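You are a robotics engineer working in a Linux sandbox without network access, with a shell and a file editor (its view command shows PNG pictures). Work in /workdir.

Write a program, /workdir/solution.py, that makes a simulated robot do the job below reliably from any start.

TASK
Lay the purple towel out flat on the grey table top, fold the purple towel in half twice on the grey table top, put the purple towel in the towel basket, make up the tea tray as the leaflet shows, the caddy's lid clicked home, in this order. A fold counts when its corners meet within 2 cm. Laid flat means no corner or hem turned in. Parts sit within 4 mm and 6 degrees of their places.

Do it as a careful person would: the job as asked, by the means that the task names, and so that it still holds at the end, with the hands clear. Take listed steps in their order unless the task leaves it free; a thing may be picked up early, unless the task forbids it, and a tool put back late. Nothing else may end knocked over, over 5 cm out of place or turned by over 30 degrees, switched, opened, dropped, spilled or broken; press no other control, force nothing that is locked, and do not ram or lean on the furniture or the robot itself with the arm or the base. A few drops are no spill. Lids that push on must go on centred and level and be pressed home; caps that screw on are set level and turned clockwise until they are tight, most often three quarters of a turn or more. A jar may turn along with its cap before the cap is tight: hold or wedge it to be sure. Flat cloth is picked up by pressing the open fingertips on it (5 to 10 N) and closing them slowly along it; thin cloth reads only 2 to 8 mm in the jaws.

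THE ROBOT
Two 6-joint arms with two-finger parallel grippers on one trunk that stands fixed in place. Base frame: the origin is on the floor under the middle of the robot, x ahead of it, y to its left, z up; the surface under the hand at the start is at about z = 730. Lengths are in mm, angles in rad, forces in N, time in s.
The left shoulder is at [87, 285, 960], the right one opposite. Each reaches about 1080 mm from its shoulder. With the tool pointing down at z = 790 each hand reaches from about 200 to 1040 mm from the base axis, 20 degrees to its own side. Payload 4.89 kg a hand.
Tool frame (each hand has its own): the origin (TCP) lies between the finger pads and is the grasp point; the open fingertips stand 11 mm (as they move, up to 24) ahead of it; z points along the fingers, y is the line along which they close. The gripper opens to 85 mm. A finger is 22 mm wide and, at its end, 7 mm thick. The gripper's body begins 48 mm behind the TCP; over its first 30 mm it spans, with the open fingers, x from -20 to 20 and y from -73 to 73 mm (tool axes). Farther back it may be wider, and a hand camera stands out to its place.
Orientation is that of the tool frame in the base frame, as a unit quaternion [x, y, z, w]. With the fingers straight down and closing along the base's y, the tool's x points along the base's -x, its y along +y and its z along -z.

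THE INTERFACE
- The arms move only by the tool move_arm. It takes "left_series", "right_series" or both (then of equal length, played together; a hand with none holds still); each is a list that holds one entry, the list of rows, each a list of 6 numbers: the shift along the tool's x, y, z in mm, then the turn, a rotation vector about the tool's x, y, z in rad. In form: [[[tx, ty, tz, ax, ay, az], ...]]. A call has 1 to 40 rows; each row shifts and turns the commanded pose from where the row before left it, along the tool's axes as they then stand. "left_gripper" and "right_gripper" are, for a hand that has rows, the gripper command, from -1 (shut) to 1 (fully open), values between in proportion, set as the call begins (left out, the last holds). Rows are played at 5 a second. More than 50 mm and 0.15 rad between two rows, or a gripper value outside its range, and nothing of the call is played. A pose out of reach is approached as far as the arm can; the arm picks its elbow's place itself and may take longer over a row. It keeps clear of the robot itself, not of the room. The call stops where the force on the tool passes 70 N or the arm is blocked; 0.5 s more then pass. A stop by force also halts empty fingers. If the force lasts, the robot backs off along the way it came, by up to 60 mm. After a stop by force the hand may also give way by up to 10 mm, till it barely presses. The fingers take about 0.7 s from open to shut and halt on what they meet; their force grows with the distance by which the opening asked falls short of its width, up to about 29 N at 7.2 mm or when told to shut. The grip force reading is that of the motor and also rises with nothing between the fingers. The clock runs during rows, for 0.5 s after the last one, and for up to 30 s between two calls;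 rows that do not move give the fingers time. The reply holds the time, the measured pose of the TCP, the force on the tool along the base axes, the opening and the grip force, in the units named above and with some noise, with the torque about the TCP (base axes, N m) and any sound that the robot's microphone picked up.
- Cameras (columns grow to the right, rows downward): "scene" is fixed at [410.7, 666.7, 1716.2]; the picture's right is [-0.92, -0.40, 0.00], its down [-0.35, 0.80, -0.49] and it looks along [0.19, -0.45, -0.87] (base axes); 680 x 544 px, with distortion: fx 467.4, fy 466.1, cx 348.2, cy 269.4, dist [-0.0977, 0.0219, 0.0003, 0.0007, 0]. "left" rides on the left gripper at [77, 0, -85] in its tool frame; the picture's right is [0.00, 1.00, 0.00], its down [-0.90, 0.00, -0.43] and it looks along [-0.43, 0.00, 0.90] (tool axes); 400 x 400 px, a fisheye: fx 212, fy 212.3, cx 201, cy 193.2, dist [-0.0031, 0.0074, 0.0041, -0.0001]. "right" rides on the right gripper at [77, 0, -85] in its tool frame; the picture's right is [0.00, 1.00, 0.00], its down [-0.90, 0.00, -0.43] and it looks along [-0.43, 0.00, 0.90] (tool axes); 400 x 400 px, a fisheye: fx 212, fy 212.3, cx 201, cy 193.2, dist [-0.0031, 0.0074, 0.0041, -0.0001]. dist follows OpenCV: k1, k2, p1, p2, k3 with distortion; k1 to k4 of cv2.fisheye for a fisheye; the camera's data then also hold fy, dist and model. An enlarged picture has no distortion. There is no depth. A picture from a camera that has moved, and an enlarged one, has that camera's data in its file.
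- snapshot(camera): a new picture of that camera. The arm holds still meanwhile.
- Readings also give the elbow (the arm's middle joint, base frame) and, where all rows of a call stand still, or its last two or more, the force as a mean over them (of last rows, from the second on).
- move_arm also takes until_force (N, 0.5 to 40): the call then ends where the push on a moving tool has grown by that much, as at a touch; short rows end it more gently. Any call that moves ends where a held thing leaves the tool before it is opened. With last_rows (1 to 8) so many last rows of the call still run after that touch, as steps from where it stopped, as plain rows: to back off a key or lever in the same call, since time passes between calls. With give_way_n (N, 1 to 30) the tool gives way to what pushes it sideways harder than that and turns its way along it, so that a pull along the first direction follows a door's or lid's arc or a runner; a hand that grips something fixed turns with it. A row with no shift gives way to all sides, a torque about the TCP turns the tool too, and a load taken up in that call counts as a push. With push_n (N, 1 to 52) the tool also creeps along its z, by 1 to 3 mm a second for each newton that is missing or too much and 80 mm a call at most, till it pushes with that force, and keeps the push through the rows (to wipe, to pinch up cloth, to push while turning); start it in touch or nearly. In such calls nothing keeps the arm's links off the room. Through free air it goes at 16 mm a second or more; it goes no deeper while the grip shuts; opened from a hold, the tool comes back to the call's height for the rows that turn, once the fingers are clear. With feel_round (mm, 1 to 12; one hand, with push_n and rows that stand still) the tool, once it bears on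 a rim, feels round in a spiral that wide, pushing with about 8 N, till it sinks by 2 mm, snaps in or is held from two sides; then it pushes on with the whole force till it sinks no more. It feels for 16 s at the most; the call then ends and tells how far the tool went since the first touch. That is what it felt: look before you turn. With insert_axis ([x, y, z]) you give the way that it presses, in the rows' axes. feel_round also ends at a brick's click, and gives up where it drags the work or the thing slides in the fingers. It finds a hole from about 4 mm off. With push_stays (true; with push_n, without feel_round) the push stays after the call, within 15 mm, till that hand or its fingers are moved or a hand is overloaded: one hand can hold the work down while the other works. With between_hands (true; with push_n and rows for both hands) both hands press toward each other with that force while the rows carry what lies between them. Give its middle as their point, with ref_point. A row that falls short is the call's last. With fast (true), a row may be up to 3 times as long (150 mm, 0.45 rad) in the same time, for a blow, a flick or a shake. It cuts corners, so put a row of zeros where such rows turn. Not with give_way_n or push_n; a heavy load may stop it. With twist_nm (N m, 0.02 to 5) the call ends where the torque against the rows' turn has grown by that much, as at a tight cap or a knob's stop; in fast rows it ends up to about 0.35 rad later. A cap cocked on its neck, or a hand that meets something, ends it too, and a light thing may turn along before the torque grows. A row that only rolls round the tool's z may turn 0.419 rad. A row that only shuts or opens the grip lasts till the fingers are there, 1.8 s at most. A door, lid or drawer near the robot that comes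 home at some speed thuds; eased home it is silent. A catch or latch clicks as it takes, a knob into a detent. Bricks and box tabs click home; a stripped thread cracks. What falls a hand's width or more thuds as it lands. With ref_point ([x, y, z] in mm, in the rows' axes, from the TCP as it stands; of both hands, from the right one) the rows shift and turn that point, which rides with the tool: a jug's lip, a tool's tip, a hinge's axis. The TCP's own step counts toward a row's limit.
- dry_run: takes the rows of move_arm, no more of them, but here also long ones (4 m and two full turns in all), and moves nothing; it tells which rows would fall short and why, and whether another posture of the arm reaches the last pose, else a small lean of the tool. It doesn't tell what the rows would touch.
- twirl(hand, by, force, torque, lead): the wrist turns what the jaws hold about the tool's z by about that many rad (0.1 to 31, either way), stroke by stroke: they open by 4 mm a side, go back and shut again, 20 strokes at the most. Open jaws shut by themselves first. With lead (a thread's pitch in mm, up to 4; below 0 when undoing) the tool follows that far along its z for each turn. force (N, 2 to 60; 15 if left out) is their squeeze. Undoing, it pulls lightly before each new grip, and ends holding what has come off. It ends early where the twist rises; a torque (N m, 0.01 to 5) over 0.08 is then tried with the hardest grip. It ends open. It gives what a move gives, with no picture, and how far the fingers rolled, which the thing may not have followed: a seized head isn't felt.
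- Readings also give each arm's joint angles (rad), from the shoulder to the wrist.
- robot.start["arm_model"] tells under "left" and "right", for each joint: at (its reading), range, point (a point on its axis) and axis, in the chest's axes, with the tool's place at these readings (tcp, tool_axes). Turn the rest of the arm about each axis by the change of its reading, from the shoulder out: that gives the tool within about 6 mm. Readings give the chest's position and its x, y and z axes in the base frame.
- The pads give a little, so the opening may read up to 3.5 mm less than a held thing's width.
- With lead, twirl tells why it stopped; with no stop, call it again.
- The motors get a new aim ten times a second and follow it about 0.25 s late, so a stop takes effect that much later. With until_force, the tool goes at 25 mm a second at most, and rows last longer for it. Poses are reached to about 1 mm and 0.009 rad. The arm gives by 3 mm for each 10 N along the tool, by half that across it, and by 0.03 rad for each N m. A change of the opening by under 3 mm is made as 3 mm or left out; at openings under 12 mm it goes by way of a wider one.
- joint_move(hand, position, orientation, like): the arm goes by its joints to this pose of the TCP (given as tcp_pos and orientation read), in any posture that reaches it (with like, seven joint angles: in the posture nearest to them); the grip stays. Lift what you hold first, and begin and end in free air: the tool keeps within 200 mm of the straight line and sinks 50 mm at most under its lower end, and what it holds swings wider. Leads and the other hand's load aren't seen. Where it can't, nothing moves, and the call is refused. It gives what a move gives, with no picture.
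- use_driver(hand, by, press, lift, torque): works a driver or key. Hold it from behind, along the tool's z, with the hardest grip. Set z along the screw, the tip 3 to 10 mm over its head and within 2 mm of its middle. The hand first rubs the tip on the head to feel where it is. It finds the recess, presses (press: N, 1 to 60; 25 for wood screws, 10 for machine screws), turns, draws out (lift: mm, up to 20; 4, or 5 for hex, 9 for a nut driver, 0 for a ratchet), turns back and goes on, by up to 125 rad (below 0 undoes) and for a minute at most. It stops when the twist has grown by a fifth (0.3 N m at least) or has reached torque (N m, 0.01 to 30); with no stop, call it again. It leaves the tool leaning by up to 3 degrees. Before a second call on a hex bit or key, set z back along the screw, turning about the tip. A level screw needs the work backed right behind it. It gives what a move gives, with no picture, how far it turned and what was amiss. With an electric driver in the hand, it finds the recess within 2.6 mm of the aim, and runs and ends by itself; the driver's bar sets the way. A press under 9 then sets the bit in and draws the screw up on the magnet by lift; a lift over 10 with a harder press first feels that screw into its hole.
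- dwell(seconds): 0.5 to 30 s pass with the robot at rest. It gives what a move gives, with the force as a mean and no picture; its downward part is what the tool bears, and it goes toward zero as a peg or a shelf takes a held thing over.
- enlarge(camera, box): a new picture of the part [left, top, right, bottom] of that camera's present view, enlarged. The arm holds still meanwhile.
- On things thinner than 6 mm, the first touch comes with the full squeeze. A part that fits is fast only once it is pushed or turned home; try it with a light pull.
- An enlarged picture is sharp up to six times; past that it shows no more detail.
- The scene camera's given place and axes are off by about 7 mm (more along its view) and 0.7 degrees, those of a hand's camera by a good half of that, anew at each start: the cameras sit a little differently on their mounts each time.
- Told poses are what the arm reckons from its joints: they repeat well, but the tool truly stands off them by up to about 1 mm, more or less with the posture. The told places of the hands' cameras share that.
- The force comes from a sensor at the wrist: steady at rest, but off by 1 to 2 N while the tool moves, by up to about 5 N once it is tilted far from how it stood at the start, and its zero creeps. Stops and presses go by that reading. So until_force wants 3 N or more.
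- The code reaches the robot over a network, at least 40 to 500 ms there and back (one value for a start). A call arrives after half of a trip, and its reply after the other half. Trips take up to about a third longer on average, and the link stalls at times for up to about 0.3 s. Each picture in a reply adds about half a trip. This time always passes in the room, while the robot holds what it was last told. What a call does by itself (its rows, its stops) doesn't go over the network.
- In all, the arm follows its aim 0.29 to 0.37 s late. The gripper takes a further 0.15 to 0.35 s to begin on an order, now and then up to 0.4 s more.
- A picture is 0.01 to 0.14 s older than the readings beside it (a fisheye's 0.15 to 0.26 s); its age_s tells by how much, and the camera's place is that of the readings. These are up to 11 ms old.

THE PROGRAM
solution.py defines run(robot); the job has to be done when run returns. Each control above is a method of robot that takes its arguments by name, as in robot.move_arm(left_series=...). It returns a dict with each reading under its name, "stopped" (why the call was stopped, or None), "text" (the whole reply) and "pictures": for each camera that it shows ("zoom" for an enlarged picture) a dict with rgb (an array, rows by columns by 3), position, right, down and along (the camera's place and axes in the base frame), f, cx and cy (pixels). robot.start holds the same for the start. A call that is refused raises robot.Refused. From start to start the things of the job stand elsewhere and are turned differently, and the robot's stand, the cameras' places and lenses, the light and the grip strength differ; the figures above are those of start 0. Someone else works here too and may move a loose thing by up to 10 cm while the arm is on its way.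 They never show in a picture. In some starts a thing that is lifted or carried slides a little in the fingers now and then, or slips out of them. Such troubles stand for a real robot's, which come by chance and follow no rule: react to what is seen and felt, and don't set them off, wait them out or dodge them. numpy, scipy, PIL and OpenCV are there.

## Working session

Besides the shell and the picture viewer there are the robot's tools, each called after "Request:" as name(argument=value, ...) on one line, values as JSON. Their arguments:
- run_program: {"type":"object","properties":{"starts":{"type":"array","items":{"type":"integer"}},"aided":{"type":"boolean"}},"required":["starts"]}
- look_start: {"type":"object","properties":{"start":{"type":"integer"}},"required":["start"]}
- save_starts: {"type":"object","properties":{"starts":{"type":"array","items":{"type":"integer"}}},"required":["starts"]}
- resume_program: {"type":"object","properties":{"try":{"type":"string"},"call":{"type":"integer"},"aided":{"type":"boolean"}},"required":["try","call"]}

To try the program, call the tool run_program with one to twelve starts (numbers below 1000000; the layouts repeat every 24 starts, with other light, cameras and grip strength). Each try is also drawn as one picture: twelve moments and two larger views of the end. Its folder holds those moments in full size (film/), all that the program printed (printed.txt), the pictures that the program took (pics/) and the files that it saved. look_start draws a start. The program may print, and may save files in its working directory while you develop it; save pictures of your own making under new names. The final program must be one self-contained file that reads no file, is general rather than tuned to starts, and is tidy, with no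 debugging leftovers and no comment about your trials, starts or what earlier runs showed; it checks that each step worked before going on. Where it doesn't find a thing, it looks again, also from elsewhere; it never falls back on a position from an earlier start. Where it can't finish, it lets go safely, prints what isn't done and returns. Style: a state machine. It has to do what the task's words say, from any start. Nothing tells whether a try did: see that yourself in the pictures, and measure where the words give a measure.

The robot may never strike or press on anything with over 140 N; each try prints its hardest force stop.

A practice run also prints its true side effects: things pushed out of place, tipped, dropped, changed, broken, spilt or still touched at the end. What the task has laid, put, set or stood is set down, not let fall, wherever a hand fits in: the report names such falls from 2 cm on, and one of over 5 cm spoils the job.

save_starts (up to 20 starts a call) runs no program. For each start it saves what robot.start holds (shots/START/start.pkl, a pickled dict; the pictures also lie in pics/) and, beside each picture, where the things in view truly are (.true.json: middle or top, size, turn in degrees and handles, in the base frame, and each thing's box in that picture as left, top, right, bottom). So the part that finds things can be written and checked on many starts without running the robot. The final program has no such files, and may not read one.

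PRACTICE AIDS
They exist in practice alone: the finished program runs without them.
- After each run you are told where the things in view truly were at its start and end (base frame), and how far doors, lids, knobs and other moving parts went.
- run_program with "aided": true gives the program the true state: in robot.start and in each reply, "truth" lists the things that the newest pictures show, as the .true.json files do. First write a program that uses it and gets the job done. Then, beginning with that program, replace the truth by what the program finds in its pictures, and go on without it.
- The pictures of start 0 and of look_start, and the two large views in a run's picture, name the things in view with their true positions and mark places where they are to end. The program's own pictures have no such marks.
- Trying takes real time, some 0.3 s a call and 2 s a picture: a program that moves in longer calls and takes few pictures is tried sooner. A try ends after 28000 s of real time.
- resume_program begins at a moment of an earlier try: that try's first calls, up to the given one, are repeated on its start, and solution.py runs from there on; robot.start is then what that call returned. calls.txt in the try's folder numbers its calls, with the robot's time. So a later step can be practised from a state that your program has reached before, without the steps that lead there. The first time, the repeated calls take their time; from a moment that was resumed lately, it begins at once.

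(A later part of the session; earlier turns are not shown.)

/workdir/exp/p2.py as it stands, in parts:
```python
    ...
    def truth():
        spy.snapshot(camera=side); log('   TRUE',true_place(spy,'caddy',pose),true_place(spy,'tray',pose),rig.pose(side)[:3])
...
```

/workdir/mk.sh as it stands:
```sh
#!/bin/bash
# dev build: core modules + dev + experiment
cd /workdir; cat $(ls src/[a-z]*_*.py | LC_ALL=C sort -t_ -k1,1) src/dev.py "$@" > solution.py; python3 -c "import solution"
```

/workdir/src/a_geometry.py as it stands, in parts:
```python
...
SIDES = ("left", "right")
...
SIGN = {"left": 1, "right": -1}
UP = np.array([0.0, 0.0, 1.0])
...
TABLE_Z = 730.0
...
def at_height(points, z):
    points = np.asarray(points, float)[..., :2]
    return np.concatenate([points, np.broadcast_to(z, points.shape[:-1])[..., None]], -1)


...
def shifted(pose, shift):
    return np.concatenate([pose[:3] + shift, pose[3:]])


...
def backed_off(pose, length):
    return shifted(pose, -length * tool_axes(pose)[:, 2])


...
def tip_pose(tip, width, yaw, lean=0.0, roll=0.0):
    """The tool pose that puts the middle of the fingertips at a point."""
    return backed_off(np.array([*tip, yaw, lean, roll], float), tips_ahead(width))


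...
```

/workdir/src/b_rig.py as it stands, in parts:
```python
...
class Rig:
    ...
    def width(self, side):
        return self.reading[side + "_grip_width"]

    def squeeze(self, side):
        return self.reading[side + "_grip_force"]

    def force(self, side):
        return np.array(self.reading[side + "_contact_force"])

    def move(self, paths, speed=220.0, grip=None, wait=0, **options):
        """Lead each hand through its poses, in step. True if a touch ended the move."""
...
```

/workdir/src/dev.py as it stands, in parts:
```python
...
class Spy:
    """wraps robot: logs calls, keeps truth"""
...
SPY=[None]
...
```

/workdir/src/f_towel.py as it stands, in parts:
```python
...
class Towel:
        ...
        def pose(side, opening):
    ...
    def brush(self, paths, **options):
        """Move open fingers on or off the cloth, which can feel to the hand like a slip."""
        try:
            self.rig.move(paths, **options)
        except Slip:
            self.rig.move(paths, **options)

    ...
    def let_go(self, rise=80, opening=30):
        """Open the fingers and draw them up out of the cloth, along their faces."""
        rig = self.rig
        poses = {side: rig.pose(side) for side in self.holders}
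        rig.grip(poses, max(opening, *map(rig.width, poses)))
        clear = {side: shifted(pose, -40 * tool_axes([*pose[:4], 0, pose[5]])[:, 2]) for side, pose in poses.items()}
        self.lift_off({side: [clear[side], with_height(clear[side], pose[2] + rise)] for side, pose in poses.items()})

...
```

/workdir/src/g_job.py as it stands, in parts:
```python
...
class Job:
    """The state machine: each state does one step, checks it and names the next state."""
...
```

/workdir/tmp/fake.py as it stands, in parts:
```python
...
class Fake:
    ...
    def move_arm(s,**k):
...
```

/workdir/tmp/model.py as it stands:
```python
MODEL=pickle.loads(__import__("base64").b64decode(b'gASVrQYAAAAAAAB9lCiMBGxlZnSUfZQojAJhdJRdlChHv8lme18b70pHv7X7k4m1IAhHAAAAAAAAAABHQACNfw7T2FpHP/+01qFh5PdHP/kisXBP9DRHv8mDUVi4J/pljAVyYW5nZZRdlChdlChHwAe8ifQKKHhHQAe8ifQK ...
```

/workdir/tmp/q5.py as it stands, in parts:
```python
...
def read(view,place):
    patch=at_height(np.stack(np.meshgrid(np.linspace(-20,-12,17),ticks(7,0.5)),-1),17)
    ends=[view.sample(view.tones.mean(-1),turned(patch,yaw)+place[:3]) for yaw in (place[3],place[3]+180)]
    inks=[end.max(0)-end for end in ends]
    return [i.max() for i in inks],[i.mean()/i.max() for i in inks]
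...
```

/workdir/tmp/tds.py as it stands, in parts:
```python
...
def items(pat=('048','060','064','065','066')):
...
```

```bash
cd /workdir; cat > exp/probe2.py <<'E'
def run(robot):
    spy=Spy(robot)
    r=spy.move_arm(left_series=[[[0.]*6]],right_series=[[[0.]*6]])
    pic=spy.snapshot(camera='left')['pictures']['left']
    spy.start={**r,'pictures':{h:pic for h in SIDES},'arm_model':MODEL}
    job=Job(spy); SPY[:]=[spy,job]; rig=job.rig; tw=job.towel
    def pk(label):
        spy.snapshot(camera='scene'); t=spy.truth['purple towel'][0]
        print(label,t['own_corners'],t['centre'],{s:np.round(backed_off(rig.pose(s),-24)[:3]).tolist() for s in SIDES},[rig.force(s).tolist() for s in SIDES])
    poses={s:rig.pose(s) for s in SIDES}
    print('variant',V)
    pk('landed')
    if V==1:
        rig.move({s:[shifted(p,(0,0,2))] for s,p in poses.items()},grip=24,wait=2); pk('opened')
        tw.brush({s:[shifted(p,(-25,0,4))] for s,p in poses.items()},speed=120); pk('fwd 25')
        tw.brush({s:[shifted(p,(-55,0,6))] for s,p in poses.items()},speed=120); pk('fwd 55')
        tw.brush({s:[shifted(p,(-65,0,80))] for s,p in poses.items()},speed=120); pk('up')
    if V==2:
        tw.brush({s:[shifted(p,(-8,0,14))] for s,p in poses.items()},grip=60,wait=2,speed=30); pk('opened')
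        tw.brush({s:[shifted(p,(-30,0,16))] for s,p in poses.items()},speed=120); pk('fwd 25')
        tw.brush({s:[shifted(p,(-55,0,80))] for s,p in poses.items()},speed=120); pk('up')
E
echo "V=1" > tmp/v.py; ./mk.sh tmp/model.py tmp/v.py exp/probe2.py
```

```text
(no output)
```

Request:
resume_program(try="073_start2404", call=168, aided=true)

```text
start 2404: the program ran to its end; ended at 392 s after 11 calls; force stops 0; side effects: none; picture: runs/077_start2404/film.png
truly, at the start (base frame, mm): purple towel middle [727.0, 30.0, 750.0], its own corners [[628.0, 75.0, 738.0], [678.0, -32.0, 733.0], [704.0, -94.0, 738.0], [837.0, 146.0, 739.0]], 31% lying open; grey table top top [908.0, 20.0, 730.0], turned -90.0 degrees; chaki basket top [882.0, -326.0, 734.0], turned -91.0 degrees; lacquer tea tray middle [665.0, 364.0, 740.0], turned -99.0 degrees; clay teapot middle [925.0, 502.0, 762.0], turned 129.0 degrees; tea strainer middle [861.0, 266.0, 749.0], turned -153.0 degrees; clay teapot lid middle [979.0, 253.0, 744.0], turned -86.0 degrees; copper caddy middle [621.0, -169.0, 762.0], turned -172.0 degrees; inner caddy lid middle [704.0, -169.0, 739.0], turned 53.0 degrees; celadon cup middle [958.0, 116.0, 758.0], turned 9.0 degrees; celadon cup middle [748.0, 158.0, 758.0], turned 132.0 degrees; wrapped sweet middle [931.0, -117.0, 738.0], turned -109.0 degrees; outer caddy lid middle [656.0, -343.0, 745.0], turned 53.0 degrees
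truly, at the end (base frame, mm): purple towel middle [633.0, -14.0, 736.0], its own corners [[573.0, 154.0, 737.0], [529.0, -152.0, 733.0], [560.0, -173.0, 733.0], [569.0, 141.0, 733.0]], 53% lying open; grey table top top [908.0, 20.0, 730.0], turned -90.0 degrees; chaki basket top [882.0, -326.0, 734.0], turned -91.0 degrees; lacquer tea tray middle [665.0, 364.0, 740.0], turned -99.0 degrees; clay teapot middle [925.0, 502.0, 762.0], turned 129.0 degrees; tea strainer middle [861.0, 266.0, 749.0], turned -153.0 degrees; clay teapot lid middle [979.0, 253.0, 744.0], turned -86.0 degrees; copper caddy middle [618.0, 630.0, 762.0], turned -112.0 degrees; inner caddy lid middle [596.0, -269.0, 739.0], turned 43.0 degrees; celadon cup middle [797.0, 571.0, 758.0], turned 50.0 degrees; celadon cup middle [817.0, 350.0, 758.0], turned -177.0 degrees; wrapped sweet middle [940.0, 346.0, 738.0], turned -55.0 degrees; outer caddy lid middle [656.0, -343.0, 745.0], turned 53.0 degrees; towel basket middle [882.0, -326.0, 744.0], turned -91.0 degrees
variant 1
landed [[595.0, 149.0, 765.0], [597.0, -160.0, 759.0], [570.0, -174.0, 735.0], [568.0, 142.0, 737.0]] [642.0, -12.0, 738.0] {'left': [606.0, 131.0, 749.0], 'right': [604.0, -144.0, 747.0]} [[-0.7, -0.2, 1.7], [-1.6, 0.2, 2.3]]
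opened [[582.0, 150.0, 769.0], [603.0, -163.0, 769.0], [565.0, -173.0, 735.0], [568.0, 141.0, 735.0]] [639.0, -13.0, 739.0] {'left': [606.0, 131.0, 750.0], 'right': [604.0, -144.0, 749.0]} [[-1.6, 0.9, 1.5], [-0.4, -0.9, 2.9]]
fwd 25 [[573.0, 152.0, 750.0], [567.0, -159.0, 764.0], [560.0, -172.0, 734.0], [569.0, 141.0, 736.0]] [634.0, -14.0, 737.0] {'left': [582.0, 132.0, 753.0], 'right': [580.0, -144.0, 751.0]} [[-1.5, 0.8, 1.2], [-1.3, -1.3, 1.2]]
fwd 55 [[573.0, 154.0, 737.0], [533.0, -148.0, 762.0], [560.0, -172.0, 734.0], [569.0, 141.0, 733.0]] [633.0, -14.0, 737.0] {'left': [551.0, 130.0, 754.0], 'right': [550.0, -144.0, 753.0]} [[-0.9, 0.5, 1.2], [-1.5, -0.7, 0.9]]
up [[573.0, 154.0, 737.0], [529.0, -152.0, 733.0], [560.0, -173.0, 733.0], [569.0, 141.0, 733.0]] [633.0, -14.0, 736.0] {'left': [542.0, 131.0, 828.0], 'right': [540.0, -144.0, 827.0]} [[-1.4, 0.2, 1.0], [-1.2, -1.4, 0.5]]
```

```bash
cd /workdir; cat runs/077*/printed.txt
```

```text
variant 1
landed [[595.0, 149.0, 765.0], [597.0, -160.0, 759.0], [570.0, -174.0, 735.0], [568.0, 142.0, 737.0]] [642.0, -12.0, 738.0] {'left': [606.0, 131.0, 749.0], 'right': [604.0, -144.0, 747.0]} [[-0.7, -0.2, 1.7], [-1.6, 0.2, 2.3]]
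opened [[582.0, 150.0, 769.0], [603.0, -163.0, 769.0], [565.0, -173.0, 735.0], [568.0, 141.0, 735.0]] [639.0, -13.0, 739.0] {'left': [606.0, 131.0, 750.0], 'right': [604.0, -144.0, 749.0]} [[-1.6, 0.9, 1.5], [-0.4, -0.9, 2.9]]
fwd 25 [[573.0, 152.0, 750.0], [567.0, -159.0, 764.0], [560.0, -172.0, 734.0], [569.0, 141.0, 736.0]] [634.0, -14.0, 737.0] {'left': [582.0, 132.0, 753.0], 'right': [580.0, -144.0, 751.0]} [[-1.5, 0.8, 1.2], [-1.3, -1.3, 1.2]]
fwd 55 [[573.0, 154.0, 737.0], [533.0, -148.0, 762.0], [560.0, -172.0, 734.0], [569.0, 141.0, 733.0]] [633.0, -14.0, 737.0] {'left': [551.0, 130.0, 754.0], 'right': [550.0, -144.0, 753.0]} [[-0.9, 0.5, 1.2], [-1.5, -0.7, 0.9]]
up [[573.0, 154.0, 737.0], [529.0, -152.0, 733.0], [560.0, -173.0, 733.0], [569.0, 141.0, 733.0]] [633.0, -14.0, 736.0] {'left': [542.0, 131.0, 828.0], 'right': [540.0, -144.0, 827.0]} [[-1.4, 0.2, 1.0], [-1.2, -1.4, 0.5]]
```

```bash
cd /workdir; echo "V=2" > tmp/v.py; ./mk.sh tmp/model.py tmp/v.py exp/probe2.py
```

```text
(no output)
```

Request:
resume_program(try="073_start2404", call=168, aided=true)

```text
start 2404: the program ran to its end; ended at 391 s after 9 calls; force stops 0; side effects: none; picture: runs/078_start2404/film.png
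truly, at the start (base frame, mm): purple towel middle [727.0, 30.0, 750.0], its own corners [[628.0, 75.0, 738.0], [678.0, -32.0, 733.0], [704.0, -94.0, 738.0], [837.0, 146.0, 739.0]], 31% lying open; grey table top top [908.0, 20.0, 730.0], turned -90.0 degrees; chaki basket top [882.0, -326.0, 734.0], turned -91.0 degrees; lacquer tea tray middle [665.0, 364.0, 740.0], turned -99.0 degrees; clay teapot middle [925.0, 502.0, 762.0], turned 129.0 degrees; tea strainer middle [861.0, 266.0, 749.0], turned -153.0 degrees; clay teapot lid middle [979.0, 253.0, 744.0], turned -86.0 degrees; copper caddy middle [621.0, -169.0, 762.0], turned -172.0 degrees; inner caddy lid middle [704.0, -169.0, 739.0], turned 53.0 degrees; celadon cup middle [958.0, 116.0, 758.0], turned 9.0 degrees; celadon cup middle [748.0, 158.0, 758.0], turned 132.0 degrees; wrapped sweet middle [931.0, -117.0, 738.0], turned -109.0 degrees; outer caddy lid middle [656.0, -343.0, 745.0], turned 53.0 degrees
truly, at the end (base frame, mm): purple towel middle [637.0, -12.0, 736.0], its own corners [[572.0, 155.0, 737.0], [539.0, -155.0, 733.0], [570.0, -174.0, 733.0], [567.0, 142.0, 733.0]], 52% lying open; grey table top top [908.0, 20.0, 730.0], turned -90.0 degrees; chaki basket top [882.0, -326.0, 734.0], turned -91.0 degrees; lacquer tea tray middle [665.0, 364.0, 740.0], turned -99.0 degrees; clay teapot middle [925.0, 502.0, 762.0], turned 129.0 degrees; tea strainer middle [861.0, 266.0, 749.0], turned -153.0 degrees; clay teapot lid middle [979.0, 253.0, 744.0], turned -86.0 degrees; copper caddy middle [618.0, 630.0, 762.0], turned -112.0 degrees; inner caddy lid middle [596.0, -269.0, 739.0], turned 43.0 degrees; celadon cup middle [797.0, 571.0, 758.0], turned 50.0 degrees; celadon cup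 middle [817.0, 350.0, 758.0], turned -177.0 degrees; wrapped sweet middle [940.0, 346.0, 738.0], turned -55.0 degrees; outer caddy lid middle [656.0, -343.0, 745.0], turned 53.0 degrees; towel basket middle [882.0, -326.0, 744.0], turned -91.0 degrees
variant 2
landed [[595.0, 149.0, 765.0], [597.0, -160.0, 759.0], [570.0, -174.0, 735.0], [568.0, 142.0, 737.0]] [642.0, -12.0, 738.0] {'left': [606.0, 131.0, 749.0], 'right': [604.0, -144.0, 747.0]} [[-0.7, -0.2, 1.7], [-1.6, 0.2, 2.3]]
opened [[572.0, 153.0, 753.0], [555.0, -141.0, 780.0], [570.0, -174.0, 735.0], [568.0, 142.0, 736.0]] [637.0, -12.0, 737.0] {'left': [598.0, 131.0, 763.0], 'right': [596.0, -143.0, 761.0]} [[-1.2, -0.8, 1.6], [-0.4, -1.0, 0.8]]
fwd 25 [[572.0, 155.0, 737.0], [543.0, -150.0, 763.0], [570.0, -174.0, 734.0], [567.0, 142.0, 733.0]] [637.0, -12.0, 737.0] {'left': [576.0, 131.0, 764.0], 'right': [574.0, -143.0, 763.0]} [[-1.3, 0.1, 1.3], [-1.3, -1.5, 1.0]]
up [[572.0, 155.0, 737.0], [539.0, -155.0, 733.0], [570.0, -174.0, 733.0], [567.0, 142.0, 733.0]] [637.0, -12.0, 736.0] {'left': [551.0, 132.0, 829.0], 'right': [549.0, -144.0, 827.0]} [[-0.9, -0.2, 1.8], [-1.3, -1.0, 1.3]]
```

Request:
resume_program(try="073_start2402", call=140, aided=true)

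```text
start 2402: the program ran to its end; ended at 336 s after 9 calls; force stops 0; side effects: none; picture: runs/079_start2402/film.png
truly, at the start (base frame, mm): purple towel middle [653.0, -30.0, 751.0], its own corners [[558.0, 7.0, 736.0], [610.0, -97.0, 733.0], [636.0, -155.0, 738.0], [763.0, 87.0, 739.0]], 31% lying open; grey table top top [808.0, -80.0, 730.0], turned -90.0 degrees; chaki basket top [713.0, -440.0, 734.0], turned -77.0 degrees; lacquer tea tray middle [568.0, 216.0, 740.0], turned -77.0 degrees; clay teapot middle [835.0, 325.0, 762.0], turned 38.0 degrees; tea strainer middle [742.0, 176.0, 749.0], turned -90.0 degrees; clay teapot lid middle [878.0, 175.0, 744.0], turned -175.0 degrees; copper caddy middle [514.0, -300.0, 762.0], turned 29.0 degrees; inner caddy lid middle [501.0, -606.0, 739.0], turned 164.0 degrees; celadon cup middle [830.0, -12.0, 758.0], turned -121.0 degrees; celadon cup middle [548.0, -204.0, 758.0], turned 43.0 degrees; wrapped sweet middle [886.0, -197.0, 738.0], turned 127.0 degrees; outer caddy lid middle [471.0, -508.0, 745.0], turned -155.0 degrees; towel basket middle [713.0, -440.0, 744.0], turned -77.0 degrees
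truly, at the end (base frame, mm): purple towel middle [537.0, -114.0, 736.0], its own corners [[460.0, 45.0, 733.0], [444.0, -262.0, 733.0], [472.0, -273.0, 734.0], [473.0, 41.0, 733.0]], 53% lying open; grey table top top [808.0, -80.0, 730.0], turned -90.0 degrees; chaki basket top [713.0, -440.0, 734.0], turned -77.0 degrees; lacquer tea tray middle [568.0, 216.0, 740.0], turned -77.0 degrees; clay teapot middle [835.0, 325.0, 762.0], turned 38.0 degrees; tea strainer middle [742.0, 176.0, 749.0], turned -90.0 degrees; clay teapot lid middle [878.0, 175.0, 744.0], turned -175.0 degrees; copper caddy middle [503.0, -369.0, 762.0], turned 20.0 degrees; inner caddy lid middle [501.0, -606.0, 739.0], turned 164.0 degrees; celadon cup middle [704.0, 350.0, 758.0], turned -101.0 degrees; celadon cup middle [543.0, 492.0, 758.0], turned 113.0 degrees; wrapped sweet middle [886.0, -197.0, 738.0], turned 127.0 degrees; outer caddy lid middle [471.0, -508.0, 745.0], turned -155.0 degrees; towel basket middle [713.0, -440.0, 744.0], turned -77.0 degrees
variant 2
landed [[499.0, 45.0, 766.0], [505.0, -262.0, 758.0], [473.0, -273.0, 735.0], [473.0, 41.0, 733.0]] [544.0, -113.0, 738.0] {'left': [512.0, 27.0, 749.0], 'right': [511.0, -245.0, 748.0]} [[-1.2, -0.7, 1.4], [-2.3, 3.0, 2.1]]
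opened [[467.0, 41.0, 768.0], [533.0, -262.0, 746.0], [471.0, -272.0, 735.0], [473.0, 41.0, 733.0]] [541.0, -114.0, 738.0] {'left': [504.0, 27.0, 763.0], 'right': [503.0, -245.0, 763.0]} [[-0.4, 0.6, 0.2], [-3.0, 1.5, 0.9]]
fwd 25 [[460.0, 45.0, 733.0], [530.0, -234.0, 763.0], [471.0, -272.0, 735.0], [473.0, 41.0, 733.0]] [539.0, -113.0, 737.0] {'left': [482.0, 28.0, 765.0], 'right': [482.0, -245.0, 764.0]} [[-0.4, 0.5, 1.0], [-2.0, 1.7, 1.2]]
up [[460.0, 45.0, 733.0], [444.0, -262.0, 733.0], [472.0, -273.0, 734.0], [473.0, 41.0, 733.0]] [537.0, -114.0, 736.0] {'left': [457.0, 28.0, 828.0], 'right': [456.0, -245.0, 828.0]} [[-0.6, 1.5, 0.0], [-2.1, 1.5, 1.1]]
```

```bash
cd /workdir; for d in runs/072*; do grep -A1 "tidy? [12]" $d/log.txt | grep -v '^--' | head -4 | sed -e 's/\[\[.*\]\] \[/[/' | cut -c1-110 | paste - - ; done; grep -h "pinched" runs/07[012]*/log.txt | grep -v PEEK | head -60
```

```text
  * tidy? 1 [323.  157.7 321.1 156.2] [ -7.2 -10.   -2.5  -2. ] 0.99 0.21	TOWEL folds 1 ok spread 325 [[525, 205, 741], [506, -108, 736], [517, -120, 733], [514, 196, 733]] 0.51 746.0
  * tidy? 2 [160.8 156.9 157.5 159.6] [-4.4 -0.7 -3.1 -4.2] 0.99 0.25	TOWEL folds 2 ok spread 15 [[523, 200, 739], [519, 202, 747], [527, 195, 759], [513, 191, 733]] 0.26 764.0
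  * tidy? 1 [321.  156.1 323.3 158.9] [-7.5 -4.9 -1.2 -2.2] 0.99 0.2	TOWEL folds 1 ok spread 320 [[529, 193, 743], [519, -118, 740], [523, -127, 733], [518, 188, 736]] 0.51 746.0
  * tidy? 2 [162.1 159.2 157.6 156.4] [-2.  -2.3 -2.5 -1.3] 0.99 0.21	TOWEL folds 2 ok spread 13 [[529, 191, 740], [521, 191, 747], [526, 179, 761], [518, 185, 733]] 0.25 761.0
  * tidy? 1 [321.  157.5 324.  159.1] [-6.4 -4.2 -1.  -2.2] 1.01 0.2	TOWEL folds 1 ok spread 320 [[486, 119, 743], [478, -194, 740], [473, -201, 736], [472, 114, 736]] 0.51 747.0
  * tidy? 2 [161.  164.6 159.2 160.5] [-7.9 -3.  -5.7 -0.1] 0.99 0.22	TOWEL folds 2 ok spread 18 [[486, 118, 740], [480, 117, 747], [474, 105, 753], [471, 112, 733]] 0.27 762.0
  * tidy? 1 [318.6 158.9 316.6 154.8] [-4.1 -5.1 -1.1 -0.1] 1.0 0.21	TOWEL folds 1 ok spread 318 [[573, 217, 736], [564, -94, 738], [572, -101, 733], [581, 216, 733]] 0.51 746.0
  * tidy? 2 [160.5 156.8 156.  156.1] [-2.1 -2.7 -3.4 -1.1] 1.0 0.25	TOWEL folds 2 ok spread 19 [[569, 213, 734], [570, 214, 749], [574, 195, 760], [579, 213, 733]] 0.26 760.0
  * tidy? 1 [326.1 158.2 320.9 156.8] [-4.7 -9.8 -2.1 -2.8] 0.99 0.18	TOWEL folds 1 ok spread 325 [[526, 286, 741], [510, -25, 735], [526, -39, 733], [520, 277, 734]] 0.51 746.0
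  * tidy? 2 [160.3 156.1 156.8 165.3] [-1.3 -3.2 -4.3 -5. ] 0.99 0.24	TOWEL folds 2 ok spread 22 [[524, 280, 738], [520, 283, 748], [539, 281, 759], [519, 271, 733]] 0.26 761.0
  * tidy? 1 [324.1 157.  319.6 155.9] [ -3.4 -11.2  -2.   -3. ] 0.99 0.19	TOWEL folds 1 ok spread 323 [[466, 156, 737], [455, -153, 737], [467, -167, 733], [463, 149, 733]] 0.51 746.0
  * tidy? 2 [159.  157.8 156.  155.1] [-2.2 -2.2 -2.9 -1.6] 0.99 0.22	TOWEL folds 2 ok spread 12 [[466, 150, 737], [464, 151, 746], [475, 147, 760], [465, 143, 733]] 0.26 760.0
  * tidy? 1 [322.7 159.4 320.5 154.3] [-3.4 -5.5 -1.  -1.8] 1.0 0.17	TOWEL folds 1 ok spread 321 [[578, 211, 739], [564, -103, 738], [569, -110, 733], [574, 203, 733]] 0.51 746.0
  * tidy? 2 [162.9 159.4 157.1 155.2] [-1.7 -1.4 -1.1 -3.2] 1.0 0.21	TOWEL folds 2 ok spread 10 [[578, 211, 739], [574, 211, 746], [578, 202, 757], [574, 203, 733]] 0.26 760.0
  * tidy? 1 [322.5 155.  320.9 155.1] [-4.4 -7.5 -0.8 -2.5] 1.0 0.19	TOWEL folds 1 ok spread 321 [[526, 183, 743], [509, -128, 739], [519, -138, 734], [519, 180, 736]] 0.51 746.0
  * tidy? 2 [165.1 156.9 158.7 161.2] [-4.7 -1.  -3.3 -5.9] 0.99 0.26	TOWEL folds 2 ok spread 15 [[526, 179, 740], [528, 185, 749], [534, 171, 760], [520, 175, 733]] 0.26 762.0
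  * tidy? 1 [325.4 156.2 320.3 155.1] [ -8.6 -11.   -2.1  -1.5] 1.0 0.2	TOWEL folds 1 ok spread 327 [[524, 217, 740], [505, -94, 738], [516, -110, 733], [513, 206, 733]] 0.51 746.0
  * tidy? 2 [160.9 156.8 157.  159.7] [-4.7 -1.9 -2.6 -3.3] 1.0 0.23	TOWEL folds 2 ok spread 16 [[523, 211, 737], [518, 211, 745], [526, 205, 760], [512, 200, 733]] 0.26 763.0
  * tidy? 1 [322.4 156.5 321.1 157.5] [-8.4 -7.1 -0.3 -3.3] 0.99 0.19	TOWEL folds 1 ok spread 322 [[575, 232, 740], [557, -80, 736], [570, -90, 733], [564, 227, 733]] 0.51 746.0
  * tidy? 2 [162.3 155.  156.6 159.3] [-4.4 -1.3 -2.3 -4.5] 1.0 0.25	TOWEL folds 2 ok spread 15 [[575, 231, 739], [571, 235, 746], [579, 223, 757], [564, 226, 733]] 0.26 764.0
  * tidy? 1 [320.9 157.6 319.4 156. ] [-2.7 -7.3 -1.3 -1.1] 1.0 0.17	TOWEL folds 1 ok spread 323 [[567, 281, 737], [560, -33, 738], [570, -42, 733], [570, 274, 733]] 0.51 746.0
  * tidy? 2 [157.5 156.  155.9 157.6] [-0.2 -2.1 -3.1 -2.2] 0.99 0.2	TOWEL folds 2 ok spread 9 [[564, 275, 738], [562, 276, 747], [569, 272, 760], [567, 268, 733]] 0.25 760.0
  * tidy? 1 [319.9 157.5 322.5 157.5] [-5.7 -2.8 -2.  -1.2] 1.0 0.19	TOWEL folds 1 ok spread 319 [[472, 346, 740], [460, 33, 740], [467, 27, 733], [464, 343, 733]] 0.52 745.0
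  * tidy? 2 [163.6 157.6 158.2 155.6] [-2.4 -2.2 -2.2 -0.5] 0.99 0.21	TOWEL folds 2 ok spread 15 [[473, 344, 739], [467, 345, 746], [473, 331, 760], [465, 341, 733]] 0.26 761.0
  * pinched [(4.8, 25.2), (7.0, 14.2)]
  * pinched [(4.5, 24.8), (4.5, 24.5)]
  * pinched [(4.3, 41.7), (4.0, 41.9)]
  * pinched [(4.0, 41.7), (5.6, 8.1)]
  * pinched [(4.8, 30.9), (4.0, 30.5)]
  * pinched [(4.4, 30.6), (4.4, 31.0)]
  * pinched [(4.0, 30.9)]
  * pinched [(4.4, 30.8), (4.4, 30.9)]
  * pinched [(4.4, 30.9), (4.8, 30.8)]
  * pinched [(4.5, 35.5), (6.9, 23.4)]
  * pinched [(4.5, 35.4), (5.7, 7.6)]
  * pinched [(4.9, 32.8), (4.6, 32.4)]
  * pinched [(4.6, 32.9), (4.6, 32.5)]
  * pinched [(6.5, 11.5)]
  * pinched [(7.2, 28.7), (8.7, 30.7)]
  * pinched [(7.2, 23.4), (7.6, 19.5)]
  * pinched [(3.6, 12.0), (4.8, 44.0)]
  * pinched [(4.0, 43.7), (4.0, 43.4)]
  * pinched [(6.8, 15.9)]
  * pinched [(4.4, 27.8), (5.2, 8.2)]
  * pinched [(6.3, 5.7), (4.4, 20.9)]
  * pinched [(5.7, 13.6), (8.8, 20.0)]
  * pinched [(6.1, 8.4), (7.6, 9.9)]
  * pinched [(5.2, 21.5), (7.1, 18.9)]
  * pinched [(4.0, 20.6), (9.2, 20.0)]
  * pinched [(3.1, 20.7), (4.4, 20.5)]
  * pinched [(4.3, 42.8), (4.1, 43.0)]
  * pinched [(4.1, 42.0), (4.1, 42.9)]
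  * pinched [(4.4, 34.1), (8.4, 33.8)]
  * pinched [(5.2, 7.9), (4.4, 33.9)]
  * pinched [(5.6, 6.7)]
  * pinched [(7.2, 29.5), (4.0, 34.1)]
  * pinched [(0.0, 27.5)]
  * pinched [(6.8, 23.0), (1.6, 34.0)]
  * pinched [(4.0, 33.7), (3.6, 7.9)]
  * pinched [(0.0, 27.3)]
  * pinched [(5.6, 21.9), (4.4, 33.7)]
  * pinched [(5.1, 13.8), (5.1, 13.7)]
  * pinched [(4.9, 21.7), (4.3, 21.6)]
  * pinched [(6.8, 8.2)]
  * pinched [(8.4, 21.3), (7.3, 18.6)]
  * pinched [(4.3, 21.2), (5.1, 14.1)]
  * pinched [(7.5, 12.2), (6.8, 17.1)]
  * pinched [(4.8, 14.4), (4.8, 20.9)]
  * pinched [(6.1, 7.0), (5.8, 21.1)]
  * pinched [(4.7, 23.2), (4.7, 22.8)]
  * pinched [(4.3, 23.1), (4.7, 22.9)]
  * pinched [(7.9, 20.2)]
  * pinched [(6.1, 7.2), (3.2, 22.6)]
  * pinched [(4.3, 22.8), (4.3, 22.8)]
  * pinched [(4.3, 35.6), (4.0, 36.0)]
  * pinched [(4.3, 35.7), (4.3, 35.7)]
  * pinched [(4.4, 37.7), (3.6, 37.7)]
  * pinched [(4.4, 37.5), (4.4, 37.3)]
  * pinched [(4.8, 25.1), (6.5, 6.6)]
  * pinched [(7.2, 9.6), (5.2, 14.8)]
  * pinched [(4.5, 25.2), (4.5, 25.4)]
  * pinched [(8.0, 10.5)]
  * pinched [(4.0, 24.8), (6.5, 12.1)]
  * pinched [(4.0, 24.9), (7.5, 22.8)]
```

```bash
cd /workdir; cat > exp/probe3.py <<'E'
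def setup(robot):
    spy=Spy(robot)
    r=spy.move_arm(left_series=[[[0.]*6]],right_series=[[[0.]*6]])
    pic=spy.snapshot(camera='left')['pictures']['left']
    spy.start={**r,'pictures':{h:pic for h in SIDES},'arm_model':MODEL}
    job=Job(spy); SPY[:]=[spy,job]; return spy,job
def run(robot):
    spy,job=setup(robot); rig=job.rig; tw=job.towel
    def pk(label):
        spy.snapshot(camera='scene'); t=spy.truth['purple towel'][0]; k=np.array(t['own_corners'])
        print(label,k.astype(int).tolist(),t['centre'],t['top_z']); return k
    tw.holders=list(SIDES); tw.let_go(80,24); k=pk('released')
    for z,way in ((12,-1),(10,1),(10,-1),(8,1),(8,-1),(6,1),(6,-1)):
        st={'left':tip_pose((k[0,0]+40,k[0,1]-35,TABLE_Z+z),0,0),'right':tip_pose((k[1,0]+60,k[1,1]+35,TABLE_Z+z),0,0)}
        rig.move({s:[shifted(p,UP*30),p] for s,p in st.items()},grip=0,wait=3,speed=150); f0={s:rig.force(s).tolist() for s in SIDES}; z0=[rig.pose(s)[2]-754 for s in SIDES]
        d={'left':np.array([10.*way,0,0]),'right':np.array([10.,0,0])}
        rig.move({s:[shifted(p,d[s])] for s,p in st.items()},speed=20,wait=2); f1={s:rig.force(s).tolist() for s in SIDES}
        tw.brush({s:[shifted(p,d[s]+UP*30)] for s,p in st.items()},speed=100,wait=2); f2={s:rig.force(s).tolist() for s in SIDES}
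        k1=pk(f'z {z} way {way}'); print('    moved',(k1-k)[:,:2].astype(int).tolist(),np.round(z0,1),[np.round(np.subtract(f0[s],f2[s]),1).tolist() for s in SIDES],[np.round(np.subtract(f1[s],f2[s]),1).tolist() for s in SIDES]); k=k1
E
./mk.sh tmp/model.py exp/probe3.py
```

```text
(no output)
```

Request:
resume_program(try="073_start2404", call=168, aided=true)

```text
start 2404: the program ran to its end; ended at 429 s after 33 calls; force stops 0; side effects: none; picture: runs/080_start2404/film.png
truly, at the start (base frame, mm): purple towel middle [727.0, 30.0, 750.0], its own corners [[628.0, 75.0, 738.0], [678.0, -32.0, 733.0], [704.0, -94.0, 738.0], [837.0, 146.0, 739.0]], 31% lying open; grey table top top [908.0, 20.0, 730.0], turned -90.0 degrees; chaki basket top [882.0, -326.0, 734.0], turned -91.0 degrees; lacquer tea tray middle [665.0, 364.0, 740.0], turned -99.0 degrees; clay teapot middle [925.0, 502.0, 762.0], turned 129.0 degrees; tea strainer middle [861.0, 266.0, 749.0], turned -153.0 degrees; clay teapot lid middle [979.0, 253.0, 744.0], turned -86.0 degrees; copper caddy middle [621.0, -169.0, 762.0], turned -172.0 degrees; inner caddy lid middle [704.0, -169.0, 739.0], turned 53.0 degrees; celadon cup middle [958.0, 116.0, 758.0], turned 9.0 degrees; celadon cup middle [748.0, 158.0, 758.0], turned 132.0 degrees; wrapped sweet middle [931.0, -117.0, 738.0], turned -109.0 degrees; outer caddy lid middle [656.0, -343.0, 745.0], turned 53.0 degrees
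truly, at the end (base frame, mm): purple towel middle [654.0, -10.0, 736.0], its own corners [[564.0, 147.0, 736.0], [579.0, -167.0, 733.0], [612.0, -180.0, 733.0], [564.0, 135.0, 733.0]], 53% lying open; grey table top top [908.0, 20.0, 730.0], turned -90.0 degrees; chaki basket top [882.0, -326.0, 734.0], turned -91.0 degrees; lacquer tea tray middle [665.0, 364.0, 740.0], turned -99.0 degrees; clay teapot middle [925.0, 502.0, 762.0], turned 129.0 degrees; tea strainer middle [861.0, 266.0, 749.0], turned -153.0 degrees; clay teapot lid middle [979.0, 253.0, 744.0], turned -86.0 degrees; copper caddy middle [618.0, 630.0, 762.0], turned -112.0 degrees; inner caddy lid middle [596.0, -269.0, 739.0], turned 43.0 degrees; celadon cup middle [797.0, 571.0, 758.0], turned 50.0 degrees; celadon cup middle [817.0, 350.0, 758.0], turned -177.0 degrees; wrapped sweet middle [940.0, 346.0, 738.0], turned -55.0 degrees; outer caddy lid middle [656.0, -343.0, 745.0], turned 53.0 degrees; towel basket middle [882.0, -326.0, 744.0], turned -91.0 degrees
released [[572, 154, 737], [533, -154, 733], [564, -173, 733], [568, 141, 733]] [635.0, -13.0, 736.0] 746.0
z 12 way -1 [[571, 154, 736], [533, -154, 733], [564, -173, 733], [568, 141, 733]] [635.0, -13.0, 736.0] 746.0
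    moved [[-1, 0], [0, 0], [0, 0], [0, 0]] [11.8 11.6] [[-0.1, -0.8, -0.3], [0.5, -0.1, -0.4]] [[0.2, -0.6, -0.5], [-0.2, -0.4, -0.9]]
z 10 way 1 [[580, 156, 737], [539, -156, 733], [570, -174, 733], [577, 143, 733]] [640.0, -13.0, 736.0] 746.0
    moved [[9, 2], [6, -2], [6, -1], [9, 2]] [9.8 9.9] [[0.4, -0.4, 0.6], [-0.7, 0.4, 0.9]] [[-1.4, -0.5, -0.4], [-1.1, -0.6, 0.1]]
z 10 way -1 [[569, 153, 736], [546, -159, 733], [577, -176, 733], [567, 140, 733]] [640.0, -13.0, 736.0] 746.0
    moved [[-11, -3], [7, -3], [7, -2], [-10, -3]] [9.7 9.7] [[1.3, 0.4, 1.7], [0.0, -1.1, 0.8]] [[1.7, -0.4, 1.9], [-1.6, -0.9, 1.6]]
z 8 way 1 [[578, 154, 737], [554, -160, 733], [585, -177, 733], [576, 141, 733]] [646.0, -13.0, 736.0] 746.0
    moved [[9, 1], [8, -1], [8, -1], [9, 1]] [7.6 8.1] [[-0.4, -0.8, 2.5], [-0.5, 0.2, 1.7]] [[-1.2, -0.5, 2.0], [-1.3, 1.1, 1.7]]
z 8 way -1 [[567, 150, 736], [562, -163, 733], [594, -178, 733], [566, 138, 733]] [647.0, -12.0, 736.0] 746.0
    moved [[-11, -4], [8, -3], [9, -1], [-10, -3]] [8. 8.] [[-0.4, 1.2, 0.7], [0.5, -0.6, 1.7]] [[0.4, 0.4, 1.6], [0.0, -0.2, 1.9]]
z 6 way 1 [[575, 151, 736], [571, -164, 733], [603, -179, 733], [574, 138, 733]] [653.0, -11.0, 736.0] 746.0
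    moved [[8, 1], [9, -1], [9, -1], [8, 0]] [6.4 6.8] [[-1.6, 1.4, 4.6], [0.1, 0.7, 2.9]] [[-2.7, 1.2, 4.3], [-1.0, 0.7, 3.0]]
z 6 way -1 [[564, 147, 736], [579, -167, 733], [612, -180, 733], [564, 135, 733]] [654.0, -10.0, 736.0] 746.0
    moved [[-11, -4], [8, -3], [9, -1], [-10, -3]] [6.8 6.9] [[-0.5, 0.0, 3.4], [0.4, -1.0, 3.7]] [[0.8, 0.5, 2.6], [-1.1, 0.3, 3.6]]
```

```bash
cd /workdir; cat > exp/probe4.py <<'E'
def setup(robot):
    spy=Spy(robot)
    r=spy.move_arm(left_series=[[[0.]*6]],right_series=[[[0.]*6]])
    pic=spy.snapshot(camera='left')['pictures']['left']
    spy.start={**r,'pictures':{h:pic for h in SIDES},'arm_model':MODEL}
    job=Job(spy); SPY[:]=[spy,job]; return spy,job
def adjust(job,pk,k,shifts,z,shut,inset=34,width=42,pics=False):
    rig,tw=job.rig,job.towel; spy=SPY[0]
    hem={s:k[i,:2]-[0,20*SIGN[s]] for i,s in enumerate(SIDES) if s in shifts}
    def pose(s,w,d=(0,0),up=0): return tip_pose(at_height(hem[s]+d+[inset-max(w,8)/2,0],TABLE_Z+z+up),w,-90*SIGN[s])
    rig.move({s:[pose(s,width,up=40),pose(s,width)] for s in hem},grip=width,wait=2,speed=120)
    print('   press',[rig.force(s).tolist() for s in hem])
    ws=[width,width*.66,width*.38,shut]
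    for a,b in zip(ws,ws[1:]): tw.brush({s:[pose(s,b)] for s in hem},grip=b,wait=1,speed=1.7*(a-max(b,8))/2)
    print('   shut',[(rig.width(s),rig.squeeze(s)) for s in hem]); pk('  pinched')
    if pics:
        for s in hem: spy.enlarge(camera=s,box=[110,190,290,370])
    tw.brush({s:[pose(s,shut,up=10),pose(s,shut,shifts[s],10),pose(s,shut,shifts[s])] for s in hem},speed=50,wait=1); pk('  shifted')
    for a,b in ((8,24),(24,48)): tw.brush({s:[pose(s,b,shifts[s])] for s in hem},grip=b,wait=1,speed=0.85*(b-a))
    pk('  opened')
    if pics:
        for s in hem: spy.enlarge(camera=s,box=[110,190,290,370])
    tw.brush({s:[pose(s,48,shifts[s],50)] for s in hem},speed=100,wait=1)
    k1=pk('done'); print('    asked',shifts,'moved',(k1-k)[:,:2].astype(int).tolist()); return k1
def run(robot):
    spy,job=setup(robot); rig=job.rig; tw=job.towel
    def pk(label):
        spy.snapshot(camera='scene'); t=spy.truth['purple towel'][0]; k=np.array(t['own_corners'])
        print(label,k.astype(int).tolist(),t['centre'],t['top_z']); return k
    tw.holders=list(SIDES); tw.let_go(80,24); k=pk('released')
    k=adjust(job,pk,k,{'left':np.array([10.,-6]),'right':np.array([30.,-8])},6,3,pics=True)
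    k=adjust(job,pk,k,{'left':np.array([-12.,0]),'right':np.array([10.,0])},6,3,pics=True)
E
./mk.sh tmp/model.py exp/probe4.py
```

```text
(no output)
```

Request:
resume_program(try="073_start2404", call=168, aided=true)

```text
start 2404: the program ran to its end; ended at 422 s after 37 calls; force stops 0; side effects: none; picture: runs/081_start2404/film.png
truly, at the start (base frame, mm): purple towel middle [727.0, 30.0, 750.0], its own corners [[628.0, 75.0, 738.0], [678.0, -32.0, 733.0], [704.0, -94.0, 738.0], [837.0, 146.0, 739.0]], 31% lying open; grey table top top [908.0, 20.0, 730.0], turned -90.0 degrees; chaki basket top [882.0, -326.0, 734.0], turned -91.0 degrees; lacquer tea tray middle [665.0, 364.0, 740.0], turned -99.0 degrees; clay teapot middle [925.0, 502.0, 762.0], turned 129.0 degrees; tea strainer middle [861.0, 266.0, 749.0], turned -153.0 degrees; clay teapot lid middle [979.0, 253.0, 744.0], turned -86.0 degrees; copper caddy middle [621.0, -169.0, 762.0], turned -172.0 degrees; inner caddy lid middle [704.0, -169.0, 739.0], turned 53.0 degrees; celadon cup middle [958.0, 116.0, 758.0], turned 9.0 degrees; celadon cup middle [748.0, 158.0, 758.0], turned 132.0 degrees; wrapped sweet middle [931.0, -117.0, 738.0], turned -109.0 degrees; outer caddy lid middle [656.0, -343.0, 745.0], turned 53.0 degrees
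truly, at the end (base frame, mm): purple towel middle [648.0, -14.0, 736.0], its own corners [[571.0, 144.0, 738.0], [571.0, -166.0, 734.0], [592.0, -181.0, 735.0], [562.0, 131.0, 733.0]], 52% lying open; grey table top top [908.0, 20.0, 730.0], turned -90.0 degrees; chaki basket top [882.0, -326.0, 734.0], turned -91.0 degrees; lacquer tea tray middle [665.0, 364.0, 740.0], turned -99.0 degrees; clay teapot middle [925.0, 502.0, 762.0], turned 129.0 degrees; tea strainer middle [861.0, 266.0, 749.0], turned -153.0 degrees; clay teapot lid middle [979.0, 253.0, 744.0], turned -86.0 degrees; copper caddy middle [618.0, 630.0, 762.0], turned -112.0 degrees; inner caddy lid middle [596.0, -269.0, 739.0], turned 43.0 degrees; celadon cup middle [797.0, 571.0, 758.0], turned 50.0 degrees; celadon cup middle [817.0, 350.0, 758.0], turned -177.0 degrees; wrapped sweet middle [940.0, 346.0, 738.0], turned -55.0 degrees; outer caddy lid middle [656.0, -343.0, 745.0], turned 53.0 degrees; towel basket middle [882.0, -326.0, 744.0], turned -91.0 degrees
released [[572, 154, 737], [533, -154, 733], [564, -173, 733], [568, 141, 733]] [635.0, -13.0, 736.0] 746.0
   press [[0.2, -0.5, 5.0], [-0.7, 0.2, 3.6]]
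   shut [(5.6, 8.1), (5.2, 8.4)]
  pinched [[600, 154, 740], [556, -154, 733], [566, -173, 733], [566, 138, 735]] [634.0, -13.0, 737.0] 755.0
  shifted [[611, 148, 741], [585, -161, 737], [575, -175, 733], [566, 138, 733]] [642.0, -15.0, 737.0] 756.0
  opened [[585, 145, 742], [589, -162, 737], [579, -177, 733], [568, 137, 733]] [646.0, -16.0, 737.0] 751.0
done [[582, 145, 740], [568, -161, 733], [580, -178, 734], [567, 136, 733]] [645.0, -15.0, 737.0] 752.0
    asked {'left': array([10., -6.]), 'right': array([30., -8.])} moved [[10, -9], [35, -7], [16, -5], [-1, -5]]
   press [[-1.6, 0.0, 4.4], [-0.1, 0.8, 4.1]]
   shut [(8.0, 22.0), (10.4, 12.7)]
  pinched [[610, 145, 741], [590, -160, 734], [588, -173, 735], [596, 136, 733]] [649.0, -15.0, 737.0] 755.0
  shifted [[598, 145, 741], [599, -160, 736], [603, -171, 746], [584, 135, 733]] [649.0, -14.0, 737.0] 755.0
  opened [[573, 144, 739], [575, -166, 736], [594, -180, 737], [563, 132, 733]] [648.0, -14.0, 736.0] 749.0
done [[571, 144, 738], [571, -166, 734], [592, -181, 735], [562, 131, 733]] [648.0, -14.0, 736.0] 749.0
    asked {'left': array([-12.,   0.]), 'right': array([10.,  0.])} moved [[-11, -1], [3, -5], [12, -3], [-5, -5]]
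```

```bash
cd /workdir; python3 - <<'E'
import re
s=open('exp/probe4.py').read()
i=s.index("    k=adjust(job,pk,k,{'left':np.array([10.,-6])")
s=s[:i]+"""    for z,l,r in ((8.5,(12,-5),(14,-4)),(8.5,(-12,0),(10,0)),(9.5,(12,0),(10,0)),(9.5,(-12,0),(-10,0))):
        print('z',z); k=adjust(job,pk,k,{'left':np.array(l,float),'right':np.array(r,float)},z,3,pics=z==8.5)
"""
s=s.replace("; pk('  shifted')","").replace("    pk('  opened')\n","")
open('exp/probe4.py','w').write(s)
E
./mk.sh tmp/model.py exp/probe4.py
```

```text
(no output)
```

Request:
resume_program(try="073_start2404", call=168, aided=true)

```text
start 2404: the program ran to its end; ended at 450 s after 53 calls; force stops 0; side effects: none; picture: runs/082_start2404/film.png
truly, at the start (base frame, mm): purple towel middle [727.0, 30.0, 750.0], its own corners [[628.0, 75.0, 738.0], [678.0, -32.0, 733.0], [704.0, -94.0, 738.0], [837.0, 146.0, 739.0]], 31% lying open; grey table top top [908.0, 20.0, 730.0], turned -90.0 degrees; chaki basket top [882.0, -326.0, 734.0], turned -91.0 degrees; lacquer tea tray middle [665.0, 364.0, 740.0], turned -99.0 degrees; clay teapot middle [925.0, 502.0, 762.0], turned 129.0 degrees; tea strainer middle [861.0, 266.0, 749.0], turned -153.0 degrees; clay teapot lid middle [979.0, 253.0, 744.0], turned -86.0 degrees; copper caddy middle [621.0, -169.0, 762.0], turned -172.0 degrees; inner caddy lid middle [704.0, -169.0, 739.0], turned 53.0 degrees; celadon cup middle [958.0, 116.0, 758.0], turned 9.0 degrees; celadon cup middle [748.0, 158.0, 758.0], turned 132.0 degrees; wrapped sweet middle [931.0, -117.0, 738.0], turned -109.0 degrees; outer caddy lid middle [656.0, -343.0, 745.0], turned 53.0 degrees
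truly, at the end (base frame, mm): purple towel middle [633.0, -13.0, 737.0], its own corners [[587.0, 151.0, 740.0], [527.0, -144.0, 733.0], [559.0, -171.0, 734.0], [571.0, 141.0, 734.0]], 51% lying open; grey table top top [908.0, 20.0, 730.0], turned -90.0 degrees; chaki basket top [882.0, -326.0, 734.0], turned -91.0 degrees; lacquer tea tray middle [665.0, 364.0, 740.0], turned -99.0 degrees; clay teapot middle [925.0, 502.0, 762.0], turned 129.0 degrees; tea strainer middle [861.0, 266.0, 749.0], turned -153.0 degrees; clay teapot lid middle [979.0, 253.0, 744.0], turned -86.0 degrees; copper caddy middle [618.0, 630.0, 762.0], turned -112.0 degrees; inner caddy lid middle [596.0, -269.0, 739.0], turned 43.0 degrees; celadon cup middle [797.0, 571.0, 758.0], turned 50.0 degrees; celadon cup middle [817.0, 350.0, 758.0], turned -177.0 degrees; wrapped sweet middle [940.0, 346.0, 738.0], turned -55.0 degrees; outer caddy lid middle [656.0, -343.0, 745.0], turned 53.0 degrees; towel basket middle [882.0, -326.0, 744.0], turned -91.0 degrees
released [[572, 154, 737], [533, -154, 733], [564, -173, 733], [568, 141, 733]] [635.0, -13.0, 736.0] 746.0
z 8.5
   press [[-0.4, -1.1, 2.5], [0.3, 0.6, 1.4]]
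   shut [(6.4, 11.4), (2.0, 0.1)]
  pinched [[600, 154, 739], [531, -153, 734], [563, -174, 733], [566, 140, 737]] [633.0, -13.0, 736.0] 754.0
done [[590, 149, 737], [528, -151, 733], [560, -173, 733], [570, 142, 734]] [635.0, -13.0, 736.0] 755.0
    asked {'left': array([12., -5.]), 'right': array([14., -4.])} moved [[18, -5], [-5, 3], [-4, 0], [2, 1]]
z 8.5
   press [[-0.5, -0.1, 1.9], [-0.2, 0.4, 1.3]]
   shut [(6.0, 14.5), (1.2, 0.5)]
  pinched [[618, 145, 734], [528, -148, 734], [557, -172, 733], [573, 144, 734]] [635.0, -14.0, 737.0] 759.0
done [[593, 150, 736], [529, -149, 733], [561, -172, 733], [571, 142, 734]] [635.0, -13.0, 737.0] 760.0
    asked {'left': array([-12.,   0.]), 'right': array([10.,  0.])} moved [[3, 1], [1, 2], [1, 1], [1, 0]]
z 9.5
   press [[-0.8, -0.4, 1.6], [-0.6, 0.5, 1.0]]
   shut [(5.6, 10.7), (2.0, 0.1)]
  pinched [[621, 153, 742], [526, -146, 734], [557, -172, 733], [573, 143, 734]] [635.0, -13.0, 737.0] 764.0
done [[596, 155, 738], [528, -144, 733], [560, -171, 734], [570, 141, 735]] [635.0, -13.0, 737.0] 763.0
    asked {'left': array([12.,  0.]), 'right': array([10.,  0.])} moved [[3, 5], [-1, 5], [-1, 1], [-1, -1]]
z 9.5
   press [[0.7, -0.4, 1.7], [-0.8, 0.9, 0.2]]
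   shut [(6.0, 10.7), (2.0, 0.2)]
  pinched [[625, 155, 740], [525, -143, 734], [558, -171, 734], [571, 142, 733]] [635.0, -13.0, 737.0] 765.0
done [[587, 151, 740], [527, -144, 733], [559, -171, 734], [571, 141, 734]] [633.0, -13.0, 737.0] 765.0
    asked {'left': array([-12.,   0.]), 'right': array([-10.,   0.])} moved [[-9, -4], [-1, 0], [-1, 0], [1, 0]]
```

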